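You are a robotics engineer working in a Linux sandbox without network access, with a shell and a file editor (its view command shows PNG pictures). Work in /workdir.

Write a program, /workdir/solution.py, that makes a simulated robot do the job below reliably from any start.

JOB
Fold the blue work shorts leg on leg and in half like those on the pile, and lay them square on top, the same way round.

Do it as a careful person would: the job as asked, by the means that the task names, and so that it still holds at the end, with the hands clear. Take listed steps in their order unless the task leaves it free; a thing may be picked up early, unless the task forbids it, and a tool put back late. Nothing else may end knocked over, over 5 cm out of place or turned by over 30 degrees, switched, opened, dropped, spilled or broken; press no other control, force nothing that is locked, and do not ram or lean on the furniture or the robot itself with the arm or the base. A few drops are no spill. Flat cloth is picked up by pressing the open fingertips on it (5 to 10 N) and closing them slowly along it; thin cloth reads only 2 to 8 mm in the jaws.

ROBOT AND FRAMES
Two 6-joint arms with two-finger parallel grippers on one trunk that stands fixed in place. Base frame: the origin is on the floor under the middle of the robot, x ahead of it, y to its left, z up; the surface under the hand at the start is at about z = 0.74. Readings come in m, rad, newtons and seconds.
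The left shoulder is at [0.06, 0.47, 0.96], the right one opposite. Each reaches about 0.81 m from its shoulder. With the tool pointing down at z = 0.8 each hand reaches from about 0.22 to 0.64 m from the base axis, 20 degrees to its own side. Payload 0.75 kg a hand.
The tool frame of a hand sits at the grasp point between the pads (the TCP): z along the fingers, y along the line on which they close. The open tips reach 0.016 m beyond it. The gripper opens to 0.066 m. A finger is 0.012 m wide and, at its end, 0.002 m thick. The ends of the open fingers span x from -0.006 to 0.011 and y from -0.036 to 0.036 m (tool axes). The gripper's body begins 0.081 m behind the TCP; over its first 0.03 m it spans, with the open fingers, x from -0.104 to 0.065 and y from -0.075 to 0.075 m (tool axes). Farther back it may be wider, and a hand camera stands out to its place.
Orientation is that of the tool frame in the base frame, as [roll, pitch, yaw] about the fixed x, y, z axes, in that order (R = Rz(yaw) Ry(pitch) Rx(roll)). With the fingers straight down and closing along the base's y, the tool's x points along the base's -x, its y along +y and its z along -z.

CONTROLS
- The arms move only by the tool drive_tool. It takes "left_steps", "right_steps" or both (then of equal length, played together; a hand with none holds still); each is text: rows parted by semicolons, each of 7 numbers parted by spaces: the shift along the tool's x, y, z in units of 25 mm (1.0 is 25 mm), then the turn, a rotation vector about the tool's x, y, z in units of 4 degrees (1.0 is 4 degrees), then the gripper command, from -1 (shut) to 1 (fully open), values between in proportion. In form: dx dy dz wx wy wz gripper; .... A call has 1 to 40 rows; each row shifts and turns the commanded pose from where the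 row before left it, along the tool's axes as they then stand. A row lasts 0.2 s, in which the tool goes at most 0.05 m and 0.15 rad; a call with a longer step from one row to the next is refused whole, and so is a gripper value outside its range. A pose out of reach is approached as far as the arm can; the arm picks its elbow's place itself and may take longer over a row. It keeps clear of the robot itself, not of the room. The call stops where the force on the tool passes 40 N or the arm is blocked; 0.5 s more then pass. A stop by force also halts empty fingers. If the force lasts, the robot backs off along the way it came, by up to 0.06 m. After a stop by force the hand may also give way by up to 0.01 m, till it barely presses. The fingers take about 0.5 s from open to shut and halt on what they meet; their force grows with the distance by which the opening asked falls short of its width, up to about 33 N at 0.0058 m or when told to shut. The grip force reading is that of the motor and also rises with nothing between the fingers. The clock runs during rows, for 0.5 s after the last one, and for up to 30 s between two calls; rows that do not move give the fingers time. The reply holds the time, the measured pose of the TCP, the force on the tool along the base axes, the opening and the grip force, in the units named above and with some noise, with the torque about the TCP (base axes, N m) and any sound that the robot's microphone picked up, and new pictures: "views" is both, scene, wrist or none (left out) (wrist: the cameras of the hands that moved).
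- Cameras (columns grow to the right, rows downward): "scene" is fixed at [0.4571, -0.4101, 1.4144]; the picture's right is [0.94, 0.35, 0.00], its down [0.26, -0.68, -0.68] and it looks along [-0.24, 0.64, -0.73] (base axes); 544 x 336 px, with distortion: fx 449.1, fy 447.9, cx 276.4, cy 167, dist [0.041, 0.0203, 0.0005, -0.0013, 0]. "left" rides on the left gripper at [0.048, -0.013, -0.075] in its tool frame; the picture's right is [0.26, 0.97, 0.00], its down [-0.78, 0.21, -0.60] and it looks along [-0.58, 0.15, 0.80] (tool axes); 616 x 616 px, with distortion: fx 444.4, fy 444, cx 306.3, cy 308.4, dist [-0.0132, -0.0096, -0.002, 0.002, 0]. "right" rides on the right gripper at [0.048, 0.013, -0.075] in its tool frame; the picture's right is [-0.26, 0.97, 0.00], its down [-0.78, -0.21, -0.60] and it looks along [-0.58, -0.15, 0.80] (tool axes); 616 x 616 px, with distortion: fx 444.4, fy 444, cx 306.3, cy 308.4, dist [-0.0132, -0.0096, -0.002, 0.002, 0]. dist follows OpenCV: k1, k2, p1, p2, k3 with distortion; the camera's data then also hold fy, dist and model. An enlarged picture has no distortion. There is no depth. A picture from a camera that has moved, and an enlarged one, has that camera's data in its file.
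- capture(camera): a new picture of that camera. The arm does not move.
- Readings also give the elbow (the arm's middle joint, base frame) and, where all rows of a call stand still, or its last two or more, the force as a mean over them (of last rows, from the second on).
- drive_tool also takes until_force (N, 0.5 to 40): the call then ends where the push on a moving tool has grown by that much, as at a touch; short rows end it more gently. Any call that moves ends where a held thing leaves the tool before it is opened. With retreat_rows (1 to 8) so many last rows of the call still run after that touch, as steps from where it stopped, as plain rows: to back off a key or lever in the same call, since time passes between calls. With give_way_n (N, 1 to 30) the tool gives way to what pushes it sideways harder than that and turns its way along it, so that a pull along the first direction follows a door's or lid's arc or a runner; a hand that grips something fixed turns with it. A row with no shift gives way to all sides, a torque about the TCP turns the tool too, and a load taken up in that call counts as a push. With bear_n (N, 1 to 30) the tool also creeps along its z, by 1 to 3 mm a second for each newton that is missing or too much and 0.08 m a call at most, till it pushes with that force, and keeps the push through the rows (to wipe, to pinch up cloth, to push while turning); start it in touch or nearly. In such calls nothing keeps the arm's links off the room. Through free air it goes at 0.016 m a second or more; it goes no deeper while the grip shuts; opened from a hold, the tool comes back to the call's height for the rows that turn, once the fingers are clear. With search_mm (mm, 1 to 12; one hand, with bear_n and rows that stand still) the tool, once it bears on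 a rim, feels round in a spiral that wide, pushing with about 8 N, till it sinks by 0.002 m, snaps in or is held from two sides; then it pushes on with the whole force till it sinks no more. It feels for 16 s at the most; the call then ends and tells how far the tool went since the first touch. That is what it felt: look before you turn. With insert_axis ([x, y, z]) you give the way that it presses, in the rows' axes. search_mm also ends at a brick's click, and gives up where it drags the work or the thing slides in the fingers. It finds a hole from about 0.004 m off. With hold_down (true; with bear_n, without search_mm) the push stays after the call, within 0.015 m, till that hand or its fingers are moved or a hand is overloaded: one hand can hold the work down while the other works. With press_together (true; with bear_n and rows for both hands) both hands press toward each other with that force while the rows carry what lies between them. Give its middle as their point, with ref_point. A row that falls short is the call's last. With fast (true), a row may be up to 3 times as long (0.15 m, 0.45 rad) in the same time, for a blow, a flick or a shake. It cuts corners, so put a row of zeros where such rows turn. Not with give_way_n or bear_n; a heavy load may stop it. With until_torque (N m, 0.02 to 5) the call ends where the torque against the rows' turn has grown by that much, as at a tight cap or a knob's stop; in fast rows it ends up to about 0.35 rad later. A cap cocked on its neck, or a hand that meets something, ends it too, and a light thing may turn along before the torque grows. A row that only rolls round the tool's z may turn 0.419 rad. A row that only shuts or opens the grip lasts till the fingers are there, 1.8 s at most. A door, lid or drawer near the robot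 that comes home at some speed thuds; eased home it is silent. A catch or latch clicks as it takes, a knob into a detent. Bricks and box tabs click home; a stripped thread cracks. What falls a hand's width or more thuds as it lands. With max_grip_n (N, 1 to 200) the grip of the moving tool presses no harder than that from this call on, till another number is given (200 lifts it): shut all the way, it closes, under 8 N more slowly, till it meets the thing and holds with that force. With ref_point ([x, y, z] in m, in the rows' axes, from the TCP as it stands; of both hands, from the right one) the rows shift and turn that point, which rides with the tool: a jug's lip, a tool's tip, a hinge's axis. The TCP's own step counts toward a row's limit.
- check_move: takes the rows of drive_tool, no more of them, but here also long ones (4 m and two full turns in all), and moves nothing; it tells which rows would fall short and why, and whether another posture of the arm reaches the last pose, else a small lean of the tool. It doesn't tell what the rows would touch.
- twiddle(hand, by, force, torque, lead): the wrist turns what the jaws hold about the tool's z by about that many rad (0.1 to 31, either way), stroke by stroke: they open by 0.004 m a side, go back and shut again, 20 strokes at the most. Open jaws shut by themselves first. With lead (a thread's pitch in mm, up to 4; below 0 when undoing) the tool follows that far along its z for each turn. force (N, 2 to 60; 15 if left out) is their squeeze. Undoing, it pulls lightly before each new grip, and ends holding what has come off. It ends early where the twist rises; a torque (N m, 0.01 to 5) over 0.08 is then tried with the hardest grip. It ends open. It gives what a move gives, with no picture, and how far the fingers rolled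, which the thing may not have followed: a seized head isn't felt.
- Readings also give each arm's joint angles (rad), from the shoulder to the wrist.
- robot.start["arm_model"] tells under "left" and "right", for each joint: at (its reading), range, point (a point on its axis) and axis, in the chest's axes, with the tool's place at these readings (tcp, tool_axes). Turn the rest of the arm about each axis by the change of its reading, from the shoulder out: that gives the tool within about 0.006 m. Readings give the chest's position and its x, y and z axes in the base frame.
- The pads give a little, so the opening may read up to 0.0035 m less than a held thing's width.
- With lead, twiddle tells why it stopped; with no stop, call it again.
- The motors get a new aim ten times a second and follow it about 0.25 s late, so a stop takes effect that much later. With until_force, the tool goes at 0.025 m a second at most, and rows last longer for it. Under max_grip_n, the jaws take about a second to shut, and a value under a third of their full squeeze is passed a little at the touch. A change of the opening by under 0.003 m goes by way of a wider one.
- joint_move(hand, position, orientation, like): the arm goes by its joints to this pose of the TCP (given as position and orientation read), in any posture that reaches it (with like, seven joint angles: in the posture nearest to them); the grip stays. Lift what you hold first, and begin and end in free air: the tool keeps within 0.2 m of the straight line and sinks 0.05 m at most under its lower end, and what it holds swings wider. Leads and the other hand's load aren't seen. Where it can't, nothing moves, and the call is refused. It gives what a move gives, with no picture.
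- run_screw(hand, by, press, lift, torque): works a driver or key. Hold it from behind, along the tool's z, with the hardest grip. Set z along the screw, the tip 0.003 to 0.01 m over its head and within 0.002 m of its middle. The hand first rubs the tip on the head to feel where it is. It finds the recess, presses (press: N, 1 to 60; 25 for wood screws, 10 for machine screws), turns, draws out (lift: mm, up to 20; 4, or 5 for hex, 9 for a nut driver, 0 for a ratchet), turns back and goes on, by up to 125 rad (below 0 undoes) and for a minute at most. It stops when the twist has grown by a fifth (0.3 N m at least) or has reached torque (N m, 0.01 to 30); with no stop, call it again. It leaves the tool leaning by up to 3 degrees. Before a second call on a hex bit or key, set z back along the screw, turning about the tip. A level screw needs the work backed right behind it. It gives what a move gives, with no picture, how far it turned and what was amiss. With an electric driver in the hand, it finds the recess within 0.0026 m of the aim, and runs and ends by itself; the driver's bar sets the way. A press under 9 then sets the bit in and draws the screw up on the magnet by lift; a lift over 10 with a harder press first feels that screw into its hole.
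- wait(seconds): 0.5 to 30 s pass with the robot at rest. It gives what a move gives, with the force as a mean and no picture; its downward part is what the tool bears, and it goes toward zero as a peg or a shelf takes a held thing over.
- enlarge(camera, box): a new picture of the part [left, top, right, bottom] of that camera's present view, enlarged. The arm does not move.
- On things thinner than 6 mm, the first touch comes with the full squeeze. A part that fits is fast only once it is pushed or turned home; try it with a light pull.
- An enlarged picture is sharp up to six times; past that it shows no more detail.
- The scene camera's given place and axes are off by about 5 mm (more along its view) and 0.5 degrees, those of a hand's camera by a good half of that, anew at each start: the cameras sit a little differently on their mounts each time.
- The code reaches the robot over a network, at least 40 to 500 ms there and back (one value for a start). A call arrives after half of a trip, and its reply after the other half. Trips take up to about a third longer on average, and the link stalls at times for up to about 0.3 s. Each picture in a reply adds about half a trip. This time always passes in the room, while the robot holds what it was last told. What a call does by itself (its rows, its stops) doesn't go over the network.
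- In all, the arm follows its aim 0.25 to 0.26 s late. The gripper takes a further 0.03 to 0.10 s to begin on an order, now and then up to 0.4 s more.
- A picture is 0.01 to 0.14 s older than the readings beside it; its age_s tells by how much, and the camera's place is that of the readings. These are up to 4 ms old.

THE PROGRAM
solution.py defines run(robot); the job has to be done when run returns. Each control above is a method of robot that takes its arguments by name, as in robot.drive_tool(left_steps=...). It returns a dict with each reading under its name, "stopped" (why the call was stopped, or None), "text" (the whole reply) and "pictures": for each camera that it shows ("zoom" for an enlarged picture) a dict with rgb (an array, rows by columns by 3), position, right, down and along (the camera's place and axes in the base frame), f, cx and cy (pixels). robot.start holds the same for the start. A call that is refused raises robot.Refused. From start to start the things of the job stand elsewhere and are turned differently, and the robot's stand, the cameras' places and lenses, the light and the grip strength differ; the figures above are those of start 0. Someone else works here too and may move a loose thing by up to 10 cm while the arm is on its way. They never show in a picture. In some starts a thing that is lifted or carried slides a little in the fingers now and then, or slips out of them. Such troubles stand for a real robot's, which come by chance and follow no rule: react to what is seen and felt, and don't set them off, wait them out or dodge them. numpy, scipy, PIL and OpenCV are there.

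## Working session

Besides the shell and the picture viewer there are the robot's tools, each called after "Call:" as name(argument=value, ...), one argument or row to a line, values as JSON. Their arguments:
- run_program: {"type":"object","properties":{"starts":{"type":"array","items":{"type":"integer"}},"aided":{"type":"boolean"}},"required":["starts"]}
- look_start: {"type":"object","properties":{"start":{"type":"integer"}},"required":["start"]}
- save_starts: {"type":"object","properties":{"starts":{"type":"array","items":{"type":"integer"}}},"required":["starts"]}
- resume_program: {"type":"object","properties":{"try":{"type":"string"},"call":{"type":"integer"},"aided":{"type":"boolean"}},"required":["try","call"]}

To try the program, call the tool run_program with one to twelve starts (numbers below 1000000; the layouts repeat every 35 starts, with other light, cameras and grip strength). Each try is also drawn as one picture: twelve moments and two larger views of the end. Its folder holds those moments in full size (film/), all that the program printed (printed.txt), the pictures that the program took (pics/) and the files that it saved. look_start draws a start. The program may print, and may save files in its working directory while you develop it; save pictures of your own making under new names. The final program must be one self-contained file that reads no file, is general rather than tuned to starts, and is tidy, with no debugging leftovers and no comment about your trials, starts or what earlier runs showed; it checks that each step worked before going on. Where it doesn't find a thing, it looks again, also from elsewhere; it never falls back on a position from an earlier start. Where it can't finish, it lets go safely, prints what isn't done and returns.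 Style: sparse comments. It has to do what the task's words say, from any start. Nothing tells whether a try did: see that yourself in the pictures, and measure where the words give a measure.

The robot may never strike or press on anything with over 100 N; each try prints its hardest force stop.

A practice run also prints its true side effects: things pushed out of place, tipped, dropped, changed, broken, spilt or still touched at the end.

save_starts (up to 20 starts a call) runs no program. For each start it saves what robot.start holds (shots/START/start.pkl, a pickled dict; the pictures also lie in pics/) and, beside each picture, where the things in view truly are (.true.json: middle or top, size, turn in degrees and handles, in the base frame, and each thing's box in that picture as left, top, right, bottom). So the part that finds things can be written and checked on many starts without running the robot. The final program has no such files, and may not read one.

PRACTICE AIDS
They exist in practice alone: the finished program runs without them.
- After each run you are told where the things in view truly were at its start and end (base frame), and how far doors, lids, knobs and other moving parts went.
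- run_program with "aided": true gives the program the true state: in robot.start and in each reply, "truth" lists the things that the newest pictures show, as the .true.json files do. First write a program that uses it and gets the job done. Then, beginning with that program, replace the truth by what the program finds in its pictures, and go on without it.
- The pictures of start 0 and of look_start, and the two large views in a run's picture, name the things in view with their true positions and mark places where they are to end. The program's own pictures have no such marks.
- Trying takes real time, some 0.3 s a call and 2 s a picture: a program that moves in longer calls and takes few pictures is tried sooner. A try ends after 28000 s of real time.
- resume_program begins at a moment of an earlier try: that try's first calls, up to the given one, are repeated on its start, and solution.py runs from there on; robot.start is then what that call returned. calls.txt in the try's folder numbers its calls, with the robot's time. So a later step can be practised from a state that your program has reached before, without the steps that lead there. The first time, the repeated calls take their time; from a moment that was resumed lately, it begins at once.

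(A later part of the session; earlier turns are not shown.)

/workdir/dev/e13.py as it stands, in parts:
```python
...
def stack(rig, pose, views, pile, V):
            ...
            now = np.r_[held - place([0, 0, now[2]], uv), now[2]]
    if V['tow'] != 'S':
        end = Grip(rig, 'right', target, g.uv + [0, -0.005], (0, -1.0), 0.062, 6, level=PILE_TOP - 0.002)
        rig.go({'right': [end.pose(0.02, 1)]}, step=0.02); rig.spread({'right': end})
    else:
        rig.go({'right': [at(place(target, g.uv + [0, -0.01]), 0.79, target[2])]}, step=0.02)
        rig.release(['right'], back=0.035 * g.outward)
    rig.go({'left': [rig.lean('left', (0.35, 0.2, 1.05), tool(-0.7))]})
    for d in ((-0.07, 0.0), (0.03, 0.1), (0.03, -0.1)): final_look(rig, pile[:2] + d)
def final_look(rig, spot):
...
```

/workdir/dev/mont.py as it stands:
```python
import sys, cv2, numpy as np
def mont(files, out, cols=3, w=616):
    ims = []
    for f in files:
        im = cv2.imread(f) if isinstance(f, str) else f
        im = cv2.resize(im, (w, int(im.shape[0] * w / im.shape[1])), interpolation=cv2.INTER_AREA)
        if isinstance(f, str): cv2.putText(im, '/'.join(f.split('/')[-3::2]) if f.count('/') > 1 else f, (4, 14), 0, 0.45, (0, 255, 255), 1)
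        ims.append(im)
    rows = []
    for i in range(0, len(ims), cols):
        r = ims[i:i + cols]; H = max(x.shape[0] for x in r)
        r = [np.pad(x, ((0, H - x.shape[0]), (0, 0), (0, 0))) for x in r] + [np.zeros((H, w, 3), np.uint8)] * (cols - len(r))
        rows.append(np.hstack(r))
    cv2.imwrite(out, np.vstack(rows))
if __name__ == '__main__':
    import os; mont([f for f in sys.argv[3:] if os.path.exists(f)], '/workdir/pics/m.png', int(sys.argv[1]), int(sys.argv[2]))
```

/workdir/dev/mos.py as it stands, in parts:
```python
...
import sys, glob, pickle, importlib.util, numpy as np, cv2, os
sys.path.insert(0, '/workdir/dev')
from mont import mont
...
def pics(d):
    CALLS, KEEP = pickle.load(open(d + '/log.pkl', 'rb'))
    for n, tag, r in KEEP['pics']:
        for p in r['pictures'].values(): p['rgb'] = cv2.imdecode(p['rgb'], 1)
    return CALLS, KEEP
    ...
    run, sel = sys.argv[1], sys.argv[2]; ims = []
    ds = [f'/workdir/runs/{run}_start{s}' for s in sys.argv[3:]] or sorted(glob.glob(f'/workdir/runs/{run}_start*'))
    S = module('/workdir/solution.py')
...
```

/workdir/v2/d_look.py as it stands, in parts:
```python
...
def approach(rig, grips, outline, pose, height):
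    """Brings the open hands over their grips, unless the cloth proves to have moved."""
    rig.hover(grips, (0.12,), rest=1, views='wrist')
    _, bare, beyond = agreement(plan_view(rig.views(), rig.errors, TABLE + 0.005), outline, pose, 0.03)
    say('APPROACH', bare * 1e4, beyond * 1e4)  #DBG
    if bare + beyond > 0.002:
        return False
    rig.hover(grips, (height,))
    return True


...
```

Call:
run_program(
  starts=[21,10,4,9,20,11,27,26,31,24,6,7],
  aided=true,
)

```text
start 21: the program ran to its end; ended at 176 s after 60 calls; force stops 0; side effects: none; picture: runs/018_start21/film.png
truly, at the start (base frame, m): blue work shorts middle [0.418, -0.01, 0.743]
truly, at the end (base frame, m): blue work shorts middle [0.334, -0.561, 0.784]; folded work shorts middle [0.364, -0.574, 0.764], turned -73.0 degrees; folded work shorts middle [0.343, -0.57, 0.748], turned -76.0 degrees
Done: the shorts lie on the pile, 3.1 cm off and turned 4 degrees.

start 10: the program ran to its end; ended at 250 s after 85 calls; force stops 0; side effects: none; picture: runs/018_start10/film.png
truly, at the start (base frame, m): blue work shorts middle [0.418, -0.01, 0.743]
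truly, at the end (base frame, m): blue work shorts middle [0.397, -0.541, 0.785]; folded work shorts middle [0.419, -0.563, 0.764], turned -78.0 degrees; folded work shorts middle [0.402, -0.56, 0.748], turned -80.0 degrees
Done: the shorts lie on the pile, 2.9 cm off and turned -2 degrees.

start 4: the program ran to its end; ended at 198 s after 75 calls; force stops 0; side effects: none; picture: runs/018_start4/film.png
truly, at the start (base frame, m): blue work shorts middle [0.418, -0.01, 0.743]
truly, at the end (base frame, m): blue work shorts middle [0.351, -0.474, 0.789]; folded work shorts middle [0.38, -0.532, 0.764], turned -72.0 degrees; folded work shorts middle [0.359, -0.528, 0.748], turned -75.0 degrees
Not done: the shorts do not lie neat and square on the pile (3.5 cm off, turned 5 degrees)

start 9: the program ran to its end; ended at 152 s after 61 calls; force stops 0; side effects: none; picture: runs/018_start9/film.png
truly, at the start (base frame, m): blue work shorts middle [0.418, 0.09, 0.743]
truly, at the end (base frame, m): blue work shorts middle [0.34, -0.402, 0.786]; folded work shorts middle [0.343, -0.44, 0.764], turned -85.0 degrees; folded work shorts middle [0.324, -0.441, 0.748], turned -87.0 degrees
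Not done: the shorts do not lie neat and square on the pile (4.6 cm off, turned 14 degrees)

start 20: the program ran to its end; ended at 404 s after 140 calls; force stops 2, the hardest at 40 N; side effects: none; picture: runs/018_start20/film.png
truly, at the start (base frame, m): blue work shorts middle [0.418, 0.09, 0.743]; folded work shorts middle [0.353, -0.455, 0.764], turned -92.0 degrees; folded work shorts middle [0.333, -0.454, 0.748], turned -95.0 degrees
truly, at the end (base frame, m): blue work shorts middle [0.393, -0.103, 0.759]; folded work shorts middle [0.353, -0.455, 0.764], turned -92.0 degrees; folded work shorts middle [0.333, -0.454, 0.748], turned -95.0 degrees
Not done: the folded shorts could not be picked up

start 11: the program ran to its end; ended at 166 s after 59 calls; force stops 0; side effects: none; picture: runs/018_start11/film.png
truly, at the start (base frame, m): blue work shorts middle [0.418, -0.06, 0.743]; folded work shorts middle [0.35, -0.556, 0.764], turned -87.0 degrees; folded work shorts middle [0.33, -0.558, 0.748], turned -90.0 degrees
truly, at the end (base frame, m): blue work shorts middle [0.339, -0.53, 0.785]; folded work shorts middle [0.35, -0.556, 0.764], turned -87.0 degrees; folded work shorts middle [0.33, -0.558, 0.748], turned -90.0 degrees
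Done: the shorts lie on the pile, 1.0 cm off and turned -2 degrees.

start 27: the program ran to its end; ended at 188 s after 77 calls; force stops 0; side effects: none; picture: runs/018_start27/film.png
truly, at the start (base frame, m): blue work shorts middle [0.468, -0.11, 0.743]
truly, at the end (base frame, m): blue work shorts middle [0.395, -0.63, 0.785]; folded work shorts middle [0.405, -0.664, 0.764], turned -88.0 degrees; folded work shorts middle [0.386, -0.667, 0.748], turned -91.0 degrees
Done: the shorts lie on the pile, 1.6 cm off and turned 3 degrees.

start 26: the program ran to its end; ended at 105 s after 40 calls; force stops 0; side effects: none; picture: runs/018_start26/film.png
truly, at the start (base frame, m): blue work shorts middle [0.418, -0.11, 0.743]
truly, at the end (base frame, m): blue work shorts middle [0.471, 0.053, 0.747]
Not done: the shorts could not be picked up by the middle

start 31: the program ran to its end; ended at 163 s after 63 calls; force stops 0; side effects: none; picture: runs/018_start31/film.png
truly, at the start (base frame, m): blue work shorts middle [0.468, 0.04, 0.743]; folded work shorts middle [0.493, -0.474, 0.764], turned -95.0 degrees; folded work shorts middle [0.473, -0.468, 0.748], turned -97.0 degrees
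truly, at the end (base frame, m): blue work shorts middle [0.478, -0.435, 0.787]; folded work shorts middle [0.504, -0.499, 0.764], turned -87.0 degrees; folded work shorts middle [0.476, -0.484, 0.748], turned -94.0 degrees
Not done: the shorts do not lie neat and square on the pile (0.9 cm off, turned 6 degrees)

start 24: the program ran to its end; ended at 238 s after 88 calls; force stops 0; side effects: none; picture: runs/018_start24/film.png
truly, at the start (base frame, m): blue work shorts middle [0.418, 0.09, 0.743]; folded work shorts middle [0.441, -0.443, 0.764], turned -107.0 degrees; folded work shorts middle [0.432, -0.428, 0.748], turned -110.0 degrees
truly, at the end (base frame, m): blue work shorts middle [0.439, -0.411, 0.786]; folded work shorts middle [0.441, -0.443, 0.764], turned -107.0 degrees; folded work shorts middle [0.432, -0.428, 0.748], turned -110.0 degrees
Done: the shorts lie on the pile, 1.4 cm off and turned 3 degrees.

start 6: the program ran to its end; ended at 238 s after 79 calls; force stops 0; side effects: none; picture: runs/018_start6/film.png
truly, at the start (base frame, m): blue work shorts middle [0.418, 0.09, 0.743]
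truly, at the end (base frame, m): blue work shorts middle [0.411, -0.337, 0.776]; folded work shorts middle [0.405, -0.454, 0.764], turned -93.0 degrees; folded work shorts middle [0.384, -0.45, 0.748], turned -96.0 degrees
Not done: the shorts do not lie neat and square on the pile (3.4 cm off, turned -9 degrees)

start 7: the program ran to its end; ended at 249 s after 93 calls; force stops 0; side effects: none; picture: runs/018_start7/film.png
truly, at the start (base frame, m): blue work shorts middle [0.468, 0.04, 0.743]; folded work shorts middle [0.431, -0.457, 0.764], turned -88.0 degrees; folded work shorts middle [0.411, -0.459, 0.748], turned -91.0 degrees
truly, at the end (base frame, m): blue work shorts middle [0.429, -0.094, 0.759]; folded work shorts middle [0.431, -0.457, 0.764], turned -88.0 degrees; folded work shorts middle [0.411, -0.459, 0.748], turned -91.0 degrees
Not done: the folded shorts could not be picked up
```

```bash
cd /workdir; for s in 21 10 4 9 20 11 27 26 31 24 6 7; do echo "=== $s $(grep -m1 "^{'" runs/018_start$s/log.txt | tr -d "'" | sed 's/ul: 0.13, ls: 1.0, //; s/hv: -0.24, //; s/level: 0.004, roll: -0.1, //')"; grep -E 'APPROACH|LOCATE|lifted|raised|FINAL|!! .*force' runs/018_start$s/log.txt | tail -n +4| sed -E "s/LOCATE [0-9]+ \[.*\] [0-9.]+ \[/L[/; s/APPROACH/A/; s/'(left|right)': //g; s/ +/ /g; s/\.[0-9]{2}0+[0-9]//g; s/!! .*force.*/FORCE/" | tr '\n' ';' | cut -c1-700; echo; done; sed -i "s/^SETS=.*/SETS={'strip':((-0.28,0.28,-0.35,0.03),0.748),'bundl':((-0.06,0.28,-0.35,0.03),0.752),'targe':((-0.08,0.28,-0.36,0.06),0.78)}/" dev/zoom.py; COLS=6 RES=0.0012 python3 dev/zoom.py 018 strip
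```

```text
=== 21 {rs: 0.89, tilt: 0.4, h: 0.082, press: 4, u: 0.115, tf: 14, in: 0.046}
L[1089.25 2.75 0.5 ];A 0.0 4.5; lifted {0.008, 0.006};L[665.75 0.75 1.5 ];A 0 0.0; lifted {0.0081}; raised 0.0078;FINAL [-0.03 0.002] 4.3 0.74 [624.75 16.75 0. ];

=== 10 {rs: 0.925, tilt: 0.4, h: 0.105, press: 4, u: 0.115, tf: 14, in: 0.046}
L[1067.25 0. 0.25];A 0.0 0.25; lifted {0.0067, 0.0077};L[670.5 0. 6.25];A 0.0 0.0; lifted {0.0051}; raised 0.005;L[658.75 2.5 16. ];A 0.5 3.5; lifted {0.0034}; raised 0.0034;L[655.75 5.75 12.75];A 2.5 8.0; lifted {0.0071}; raised 0.007;FINAL [-0.027 0.01 ] -2.4 0.56 [654.75 0. 0.75];

=== 4 {rs: 0.89, tilt: 0.15, h: 0.082, press: 4, u: 0.115, tf: 14, in: 0.054}
L[1105.75 3.5 0. ];A 0.0 1; lifted {0.0074, 0.0082};L[645.25 0. 0. ];A 0 0.0; lifted {0.0055}; raised 0.0047;L[616. 6. 0.];A 0.0 2.5; lifted {0.0054}; raised 0.0053;FINAL [-0.016 0.031] 5.5 0.42 [538. 50.5 20.5];

=== 9 {rs: 0.925, tilt: 0.15, h: 0.105, press: 8, u: 0.115, tf: 14, in: 0.054}
L[1101.25 0. 0. ];A 0.0 4.25; lifted {0.01, 0.0068};L[611. 0.75 0. ];A 0.0 0; lifted {0.0065}; raised 0.0068;FINAL [0.002 0.046] 13.6 0.44 [596. 19.5 16.75];

=== 20 {rs: 0.89, tilt: 0.4, h: 0.105, press: 8, u: 0.115, tf: 14, in: 0.046}
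L[1053.25 0. 0. ];A 0.0 5.0; lifted {0.0077, 0.0018};L[1077.75 1.5 0.25];A 0.5 0.5; lifted {0.0081, 0.0019};L[1047.5 25.75 0. ];A 0 2.25; lifted {0.0077, 0.0058};L[530.5 56.75 1.75]; FORCE; lifted {0.0, 0.0083};L[476.5 55.75 1.25]; FORCE; lifted {0.0019, 0.0025};L[632.5 3. 25.25];A 0.0 2.25; lifted {0.0037}; raised 0.0037;L[604.25 5.75 14.25];A 0.0 1.0; lifted {0.004}; raised 0.004;L[615.75 5. 8.75];A 0.0 6; lifted {0.0035}; raised 0.0035;L[601.5 4.5 16.75];A 0.0 7.5; lifted {0.0034}; raised 0.0034;L[609. 6. 15.5];

=== 11 {rs: 0.925, tilt: 0.4, h: 0.082, press: 8, u: 0.115, tf: 14, in: 0.046}
L[1090.75 0. 0. ];A 0.0 10.25; lifted {0.0095, 0.0081};L[683.5 0. 0. ];A 0.0 1.75; lifted {0.0082}; raised 0.0081;FINAL [-0.009 0.006] -1.9 0.68 [634.5 10. 0. ];

=== 27 {rs: 0.89, tilt: 0.15, h: 0.105, press: 4, u: 0.125, tf: 14, in: 0.046}
L[1104. 0. 0.];A 0.0 10; lifted {0.011, 0.0061};L[663.25 0. 0. ];A 0.0 0.0; lifted {0.0046}; raised 0.0046;L[652.5 1.25 0. ];A 0.0 0.0; lifted {0.0061}; raised 0.0061;FINAL [-0.012 0.011] 3.3 0.76 [633. 4.25 0. ];

=== 26 {rs: 0.925, tilt: 0.15, h: 0.082, press: 4, u: 0.125, tf: 14, in: 0.046}
L[1093.75 0.75 0. ];A 0.0 34.75;L[1093.75 1. 0. ];A 0.0 35.0;L[1097.75 0.75 0. ];A 0.0 35.5;L[1090.5 1. 0. ];

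=== 31 {rs: 0.89, tilt: 0.4, h: 0.082, press: 4, u: 0.125, tf: 14, in: 0.054}
L[1062.5 0. 0. ];A 0.0 5; lifted {0.0071, 0.006};L[642. 0. 0.];A 0.0 0.0; lifted {0.0065}; raised 0.0061;FINAL [-0.007 -0.006] 5.7 0.48 [506. 94.5 21.25];

=== 24 {rs: 0.925, tilt: 0.4, h: 0.105, press: 8, u: 0.125, tf: 14, in: 0.054}
L[1115.5 0. 0. ];A 0.0 6; lifted {0.0072, 0.0072};L[660.5 0. 0. ];A 0.0 0.0; lifted {0.0032}; raised 0.0032;L[641.25 0. 0. ];A 0.0 0.0; lifted {0.0037}; raised 0.0037;L[657. 0. 0.];A 0.25 0.0; lifted {0.0089}; raised 0.0089;FINAL [-0.013 0.005] 2.6 0.8 [595.75 12.5 0. ];

=== 6 {rs: 0.89, tilt: 0.15, h: 0.082, press: 8, u: 0.125, tf: 14, in: 0.046}
L[975.75 41.25 0. ];A 0.0 7.0; lifted {0.0083, 0.0035};L[987.5 75.75 0. ];A 9.75 0.0; lifted {0.0079, 0.0036};L[557.25 26. 15.75]; lifted {0.0074, 0.0039};L[621.25 9.25 14.5 ];A 2.25 4.75; lifted {0.0074}; raised 0.007;FINAL [0.012 0.032] -9.3 0.48 [563.5 56.25 47.5 ];

=== 7 {rs: 0.925, tilt: 0.15, h: 0.105, press: 8, u: 0.125, tf: 14, in: 0.046}
L[1094. 0.5 0. ];A 0.0 11; lifted {0.0069, 0.0033};L[1088.5 5.5 0. ];A 0.25 0.0; lifted {0.0091, 0.0046};L[571.5 35.5 15. ]; lifted {0.0034, 0.0018};L[582.75 27.5 35.75]; lifted {0.0026, 0.0039};L[596.75 11.25 48. ];A 0.0 47.25;L[589.25 11.25 50.5 ];A 0.0 46;L[591. 11.75 49.75];A 0.0 45.5;L[595.25 10. 51.25];A 0.0 41.5;L[593.75 11.5 50. ];
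```

View /workdir/pics/m.png

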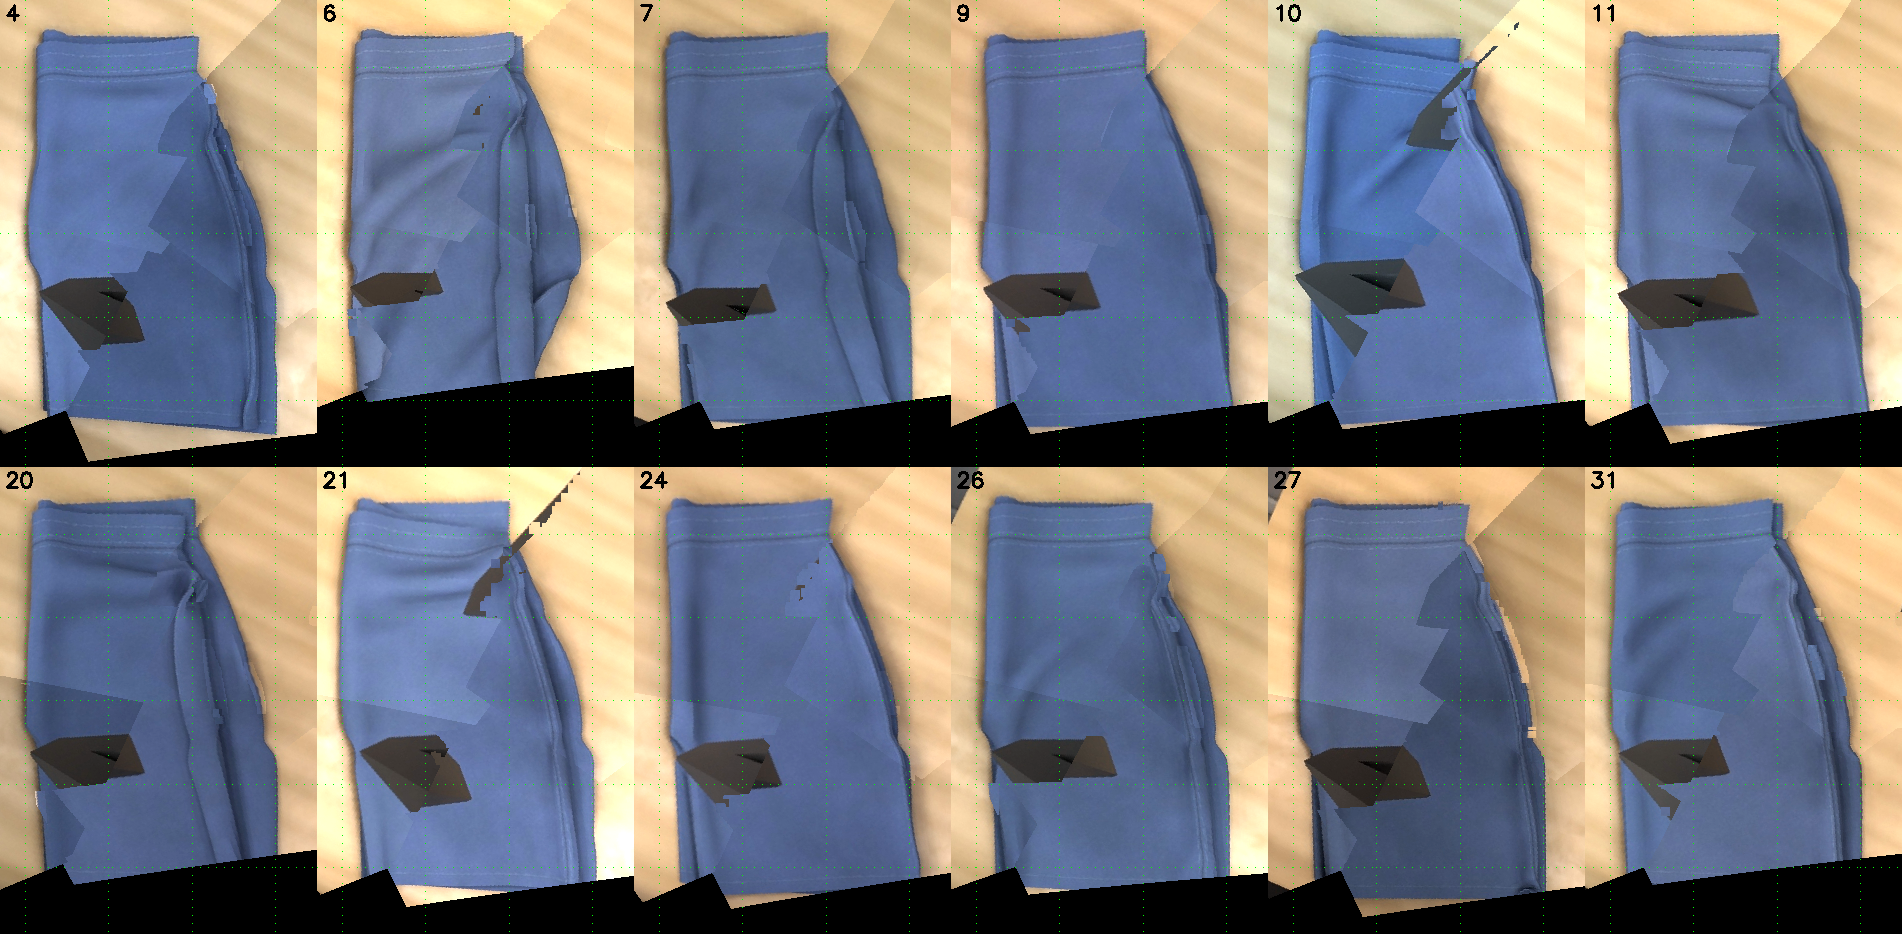

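```bash
cd /workdir; COLS=6 RES=0.0013 python3 dev/zoom.py 018 bundle0,target 21 10 4 9 11 27 31 24 6
```

```text
(no output)
```

View /workdir/pics/m.png

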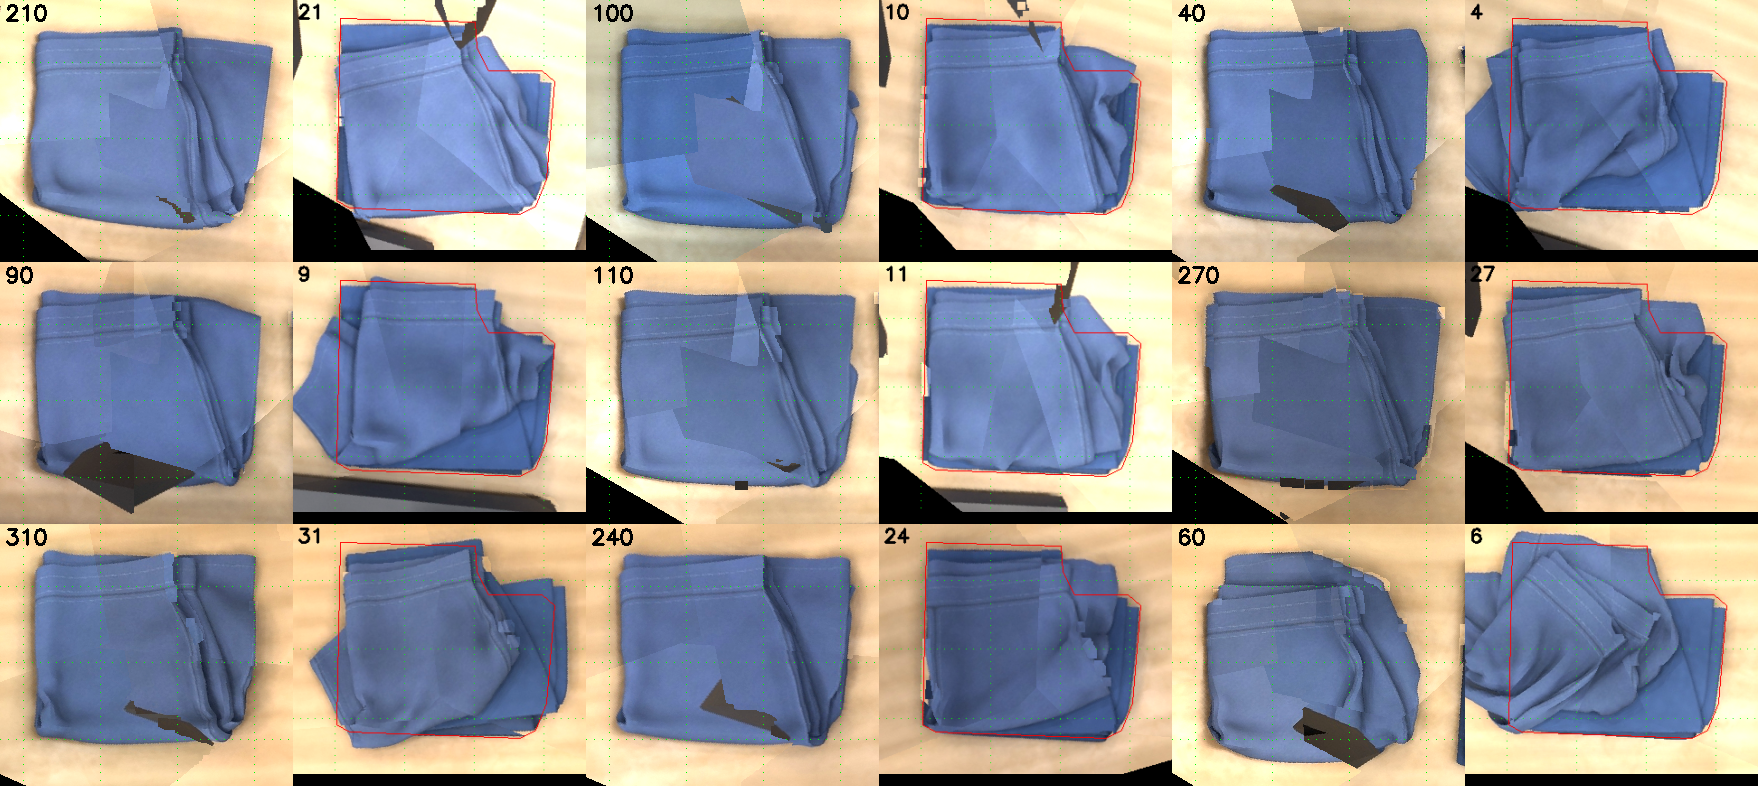

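```bash
cd /workdir; grep -n "'S'" dev/e12.py dev/e13.py | cut -c1-260; grep -n "else: g = Grip" dev/e1[23].py | cut -c1-200; for d in runs/015_start{12,19,24,31} runs/016_start{10,11,21}; do echo $d; grep -E 'lifted|closed' $d/log.txt | tail -2; done; python3 - <<'E'
import sys; sys.path.insert(0,'/workdir/dev')
from mos import *
ims=[]
for d in ['015_start12','015_start19','015_start24','015_start31','016_start10']:
    C,K=pics('/workdir/runs/'+d); P=K['pics']
    st=[p for p in P if p[1]=='stack']; fl=[p for p in P if p[1]=='final_look']
    print(d,[(p[0],p[1],list(p[2]['pictures'])) for p in P[-9:]])
    sel=[(st[0],'right'),(st[1],'right'),(st[2],'left'),(st[-1],'left'),(fl[1] if len(fl)>1 else P[-1],'right')] if len(st)>2 else []
    for p,n in sel:
        n=n if n in p[2]['pictures'] else 'right'
        im=p[2]['pictures'][n]['rgb'][:,:,::-1].copy(); cv2.putText(im,d,(5,25),0,0.8,(0,255,255),2); ims.append(im)
mont(ims,'/workdir/pics/m.png',5,380)
E
```

```text
dev/e12.py:179:             force=(11, 15, 19, 23)[i % 4], tow='Y' if i not in (0, 4, 5, 9) else 'S'); say(V)
dev/e13.py:175:    if V['tow'] != 'S':
dev/e12.py:146:    else: g = Grip(rig, 'right', pose, (u, edge + 0.044), (0, -1.0), 0.06, 10, roll=D(8), grow=D(25))
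dev/e13.py:154:    else: g = Grip(rig, 'right', pose, (u, edge + 0.044), (0, -1.0), 0.06, 10, roll=D(8), grow=D(25))
runs/015_start12
   closed {'right': ([4.0, 1.0, 3.0], 15.0, 0.0075)}
   lifted {'right': 0.006}
runs/015_start19
   closed {'right': ([-0.0, 6.0, -1.0], 4.7, 0.0036)}
   lifted {'right': 0.0031}
runs/015_start24
   closed {'right': ([-1.0, 2.0, 1.0], 6.3, 0.004)}
   lifted {'right': 0.0039}
runs/015_start31
   closed {'right': ([-3.0, 1.0, 2.0], 9.5, 0.0088)}
   lifted {'right': 0.0088}
runs/016_start10
   closed {'right': ([-1.0, 0.0, 0.0], 16.7, 0.0086)}
   lifted {'right': 0.008}
runs/016_start11
   closed {'right': ([13.0, 1.0, 0.0], 10.4, 0.0023), 'left': ([6.0, -3.0, 0.0], 5.9, 0.0)}
   lifted {'right': 0.0023, 'left': 0.0}
runs/016_start21
   closed {'right': ([5.0, -0.0, -0.0], 9.4, 0.008), 'left': ([5.0, -1.0, -1.0], 7.4, 0.0)}
   lifted {'right': 0.0025, 'left': 0.0}
015_start12 [(43, 'find_pile', ['right']), (44, 'stack', ['right']), (50, 'stack', ['right']), (51, 'stack', ['scene', 'right', 'left']), (52, 'stack', ['scene', 'right', 'left']), (53, 'stack', ['scene', 'right', 'left']), (58, 'final_look', ['right']), (59, 'final_look', ['right']), (60, 'final_look', ['right'])]
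015_start19 [(39, 'find_pile', ['right']), (40, 'stack', ['right']), (44, 'stack', ['right']), (45, 'stack', ['scene', 'right', 'left']), (46, 'stack', ['scene', 'right', 'left']), (47, 'stack', ['scene', 'right', 'left']), (52, 'final_look', ['right']), (53, 'final_look', ['right']), (54, 'final_look', ['right'])]
015_start24 [(39, 'find_pile', ['right']), (40, 'stack', ['right']), (44, 'stack', ['right']), (45, 'stack', ['scene', 'right', 'left']), (46, 'stack', ['scene', 'right', 'left']), (47, 'stack', ['scene', 'right', 'left']), (52, 'final_look', ['right']), (53, 'final_look', ['right']), (54, 'final_look', ['right'])]
015_start31 [(41, 'find_pile', ['right']), (42, 'stack', ['right']), (46, 'stack', ['right']), (47, 'stack', ['scene', 'right', 'left']), (48, 'stack', ['scene', 'right', 'left']), (49, 'stack', ['scene', 'right', 'left']), (54, 'final_look', ['right']), (55, 'final_look', ['right']), (56, 'final_look', ['right'])]
016_start10 [(41, 'find_pile', ['right']), (42, 'stack', ['right']), (46, 'stack', ['right']), (47, 'stack', ['scene', 'right', 'left']), (48, 'stack', ['scene', 'right', 'left']), (49, 'stack', ['scene', 'right', 'left']), (54, 'final_look', ['right']), (55, 'final_look', ['right']), (56, 'final_look', ['right'])]
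```

```bash
cd /workdir; ls; ls runs | tail -20; wc -l v2/*.py; cat v2/a_geo.py v2/var.py
```

```text
dev
pics
runs
shots
solution.py
start0
v2
017_start259
017_start298
017_start337
017_start35
017_start377
017_start406
017_start446
017_start72
018_start10
018_start11
018_start20
018_start21
018_start24
018_start26
018_start27
018_start31
018_start4
018_start6
018_start7
018_start9
  130 v2/a_geo.py
  181 v2/b_see.py
  196 v2/c_rig.py
  101 v2/d_look.py
  300 v2/e_job.py
   25 v2/fake.py
   11 v2/var.py
  944 total
from itertools import product

import numpy as np
import cv2
from scipy.optimize import least_squares
from scipy.spatial.transform import Rotation as Rot

HANDS = ('left', 'right')
SHOULDER = {'left': np.array([0.06, 0.47, 0.96]), 'right': np.array([0.06, -0.47, 0.96])}
STIFFNESS = np.array([320, 320, 320, 130, 130, 130])
TIP = 0.016
TABLE = 0.74
PILE_TOP = 0.772
UP = np.array([0.0, 0.0, 1.0])

# Outlines: u runs from the hems to the waist, v to the left.
HALF = np.array([(0.24, 0.0), (0.24, 0.198), (0.197, 0.2), (0.15, 0.227), (0.1, 0.252), (0.05, 0.269), (0.0, 0.281),
                 (-0.052, 0.288), (-0.07, 0.301), (-0.24, 0.317), (-0.24, 0.032), (-0.075, 0.017), (-0.05, 0.0)])
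FLAT = np.vstack([HALF, HALF[-2:0:-1] * [1, -1]])
STRIP = HALF[::-1] * [1, -1]
SEAM, CREASE = -0.015, 0.008
FOLDED = np.array([(0.24, SEAM), (-0.05, SEAM), (-0.075, -0.017), (-0.24, -0.032), *STRIP[3:12]])
BUNDLE = np.array([(0.003, SEAM), (0.003, -0.283), (0.068, -0.3), (0.238, -0.31), (0.24, SEAM)])
CENTRE = np.array([0.106, -0.145])
ON_PILE = np.array([-0.113, 0.166])
DRAG, TRAIL = np.array([0.11, -0.09]), 0.22
PILE = np.array([(0.136, -0.035), (0.141, 0.158), (-0.122, 0.164), (-0.132, 0.145), (-0.141, -0.1), (-0.13, -0.122),
                 (-0.09, -0.138), (0.05, -0.15), (0.066, -0.132), (0.066, -0.055), (0.098, -0.038)])


class GiveUp(Exception):
    pass


class Slipped(Exception):
    pass


def unit(angle):
    return np.array([np.cos(angle), np.sin(angle)])


def bearing(v):
    return np.arctan2(v[1], v[0])


def wrap(angle):
    return (angle + np.pi) % (2 * np.pi) - np.pi


def turn(rotvec):
    return cv2.Rodrigues(np.asarray(rotvec, float))[0]


def rotvec(R):
    return Rot.from_matrix(R).as_rotvec()


def place(pose, uv):
    """Points of a thing, given its pose (x, y, angle), on the table."""
    c, s = unit(pose[2])
    return np.asarray(uv) @ np.array([[c, s], [-s, c]]) + pose[:2]


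def within(pose, xy):
    c, s = unit(pose[2])
    return (np.asarray(xy) - pose[:2]) @ np.array([[c, -s], [s, c]])


def swing(tilt, toward):
    return turn(np.array([np.sin(toward), -np.cos(toward), 0.0]) * tilt)


def tool(yaw, tilt=0.0, toward=None):
    """Fingers down, closing across yaw, then tipped so that they point toward that heading."""
    return swing(tilt, yaw if toward is None else toward) @ turn(UP * yaw) @ np.diag([-1.0, 1.0, -1.0])


def between(a, b, share):
    return a[0] + (b[0] - a[0]) * share, a[1] @ turn(rotvec(a[1].T @ b[1]) * share)


def strides(a, b, step, spin):
    """The number of rows from one pose to another."""
    angle = np.linalg.norm(rotvec(a[1].T @ b[1]))
    return max(1, int(np.ceil(max((np.linalg.norm(b[0] - a[0]) + TIP * angle) / step, angle / spin))))


def heading(hand, p):
    return bearing(p[:2] - SHOULDER[hand][:2])


def arm(hand, tip, R):
    """The joints' axes, a point on each, and the angle left to the nearest joint limit."""
    upper, fore, crank = 0.3059, 0.3, 0.1974
    base, z = SHOULDER[hand], R[:, 2]
    wrist = tip - (0.2 + TIP) * z
    w = wrist - base
    r, d = np.hypot(w[0], w[1]), np.linalg.norm(w)
    out = np.array([w[0] / r, w[1] / r, 0.0])
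    side = np.array([-out[1], out[0], 0.0])
    lift = np.arctan2(r, w[2]) - np.arccos(np.clip((upper ** 2 + d * d - fore ** 2) / (2 * upper * d), -1, 1))
    bend = np.pi - np.arccos(np.clip((upper ** 2 + fore ** 2 - d * d) / (2 * upper * fore), -1, 1))
    elbow = base + upper * (np.sin(lift) * out + np.cos(lift) * UP)
    along = np.sin(lift + bend) * out + np.cos(lift + bend) * UP
    under = np.cos(lift + bend) * out - np.sin(lift + bend) * UP
    pitch = np.cross(along, z)
    pitch /= np.linalg.norm(pitch) + 1e-9
    room = min(under @ z - 0.1, 1.2217 + crank - lift, 4 * (0.603 - d), 2.199 - np.arccos(np.clip(along @ z, -1, 1)), 2.9 - bend)
    return np.array([UP, side, side, along, pitch, z]), np.array([base, base, elbow, wrist, wrist, wrist]), room


def levers(hand, tip, R):
    """How the tool turns and shifts for each joint's error."""
    axes, points, _ = arm(hand, tip, R)
    return axes, np.cross(axes, tip - points)


def pressed(hand, tip, R, force):
    """Where to aim so that the soft arm bears straight down at this pose."""
    shifts = levers(hand, tip, R)[1]
    give = shifts.T @ (shifts[:, 2] / STIFFNESS) * [0.7, 0.7, 1]
    return tip - min(force, 0.035 / give[2]) * give, R


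def read_pose(reply, hand):
    R = Rot.from_euler('xyz', reply[hand + '_orientation']).as_matrix()
    return np.array(reply[hand + '_position']) + TIP * R[:, 2], R


IDS = {0: (0.3251, 0.1411, 1.0334), 1: (0.3175, 0.1571, 1.0595), 2: (0.3259, 0.1397, 1.0613), 3: (0.3263, 0.1392, 1.0354), 4: (0.338, 0.1064, 1.0139), 5: (0.3582, 0.2161, 1.0422), 6: (0.3529, 0.2252, 1.047), 7: (0.3926, 0.2285, 1.0204), 8: (0.2739, 0.0959, 1.0734), 9: (0.3894, 0.2764, 1.0377), 10: (0.3258, 0.1378, 0.994), 11: (0.2815, 0.0695, 1.0621), 12: (0.3532, 0.2242, 1.0712), 13: (0.4099, 0.1887, 0.9717), 14: (0.3441, 0.0806, 0.9678), 15: (0.2856, 0.0525, 1.0429), 16: (0.3885, 0.1533, 0.9819), 17: (0.2727, 0.1004, 1.0678), 18: (0.2822, 0.0682, 1.0591), 19: (0.3354, 0.1134, 1.0089), 20: (0.3491, 0.2308, 1.0479), 21: (0.3799, 0.1746, 0.9718), 22: (0.3182, 0.1555, 1.0419), 23: (0.3807, 0.1719, 0.9847), 24: (0.4304, 0.2471, 0.9971), 25: (0.3353, 0.1136, 1.033), 26: (0.2897, 0.0152, 1.0496), 27: (0.347, 0.0686, 0.9884), 28: (0.3285, 0.1329, 1.0065), 29: (0.3714, 0.1923, 0.9865), 30: (0.3615, 0.21, 1.039), 31: (0.356, 0.2193, 0.9751), 32: (0.3768, 0.182, 0.9979), 33: (0.3296, 0.1306, 1.0557), 34: (0.3473, 0.0679, 0.9832)}
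def which(robot):
    p = np.array(robot.start['left_position'])
    return min(IDS, key=lambda i: np.linalg.norm(p - IDS[i]))
V = dict(ul=0.13, ls=1.0, rs=0.9, tilt=0.4, hv=-0.24, h=0.082, level=0.004, roll=-0.1, press=5, u=0.115, tf=14); V['in'] = 0.047
STARTS = [21, 10, 4, 9, 20, 11, 27, 26, 31, 24, 6, 7]
def variant(robot):
    n = which(robot); i = STARTS.index(n) if n in STARTS else n % 12
    V.update(rs=(0.89, 0.925)[i % 2], tilt=(0.4, 0.15)[i // 2 % 2], h=(0.082, 0.105)[(i + i // 4) % 2], press=(4, 8)[i // 3 % 2], u=(0.115, 0.125)[i // 6])
    V['in'] = (0.046, 0.054)[(i // 2 + i // 6) % 2]
    say(V)
```

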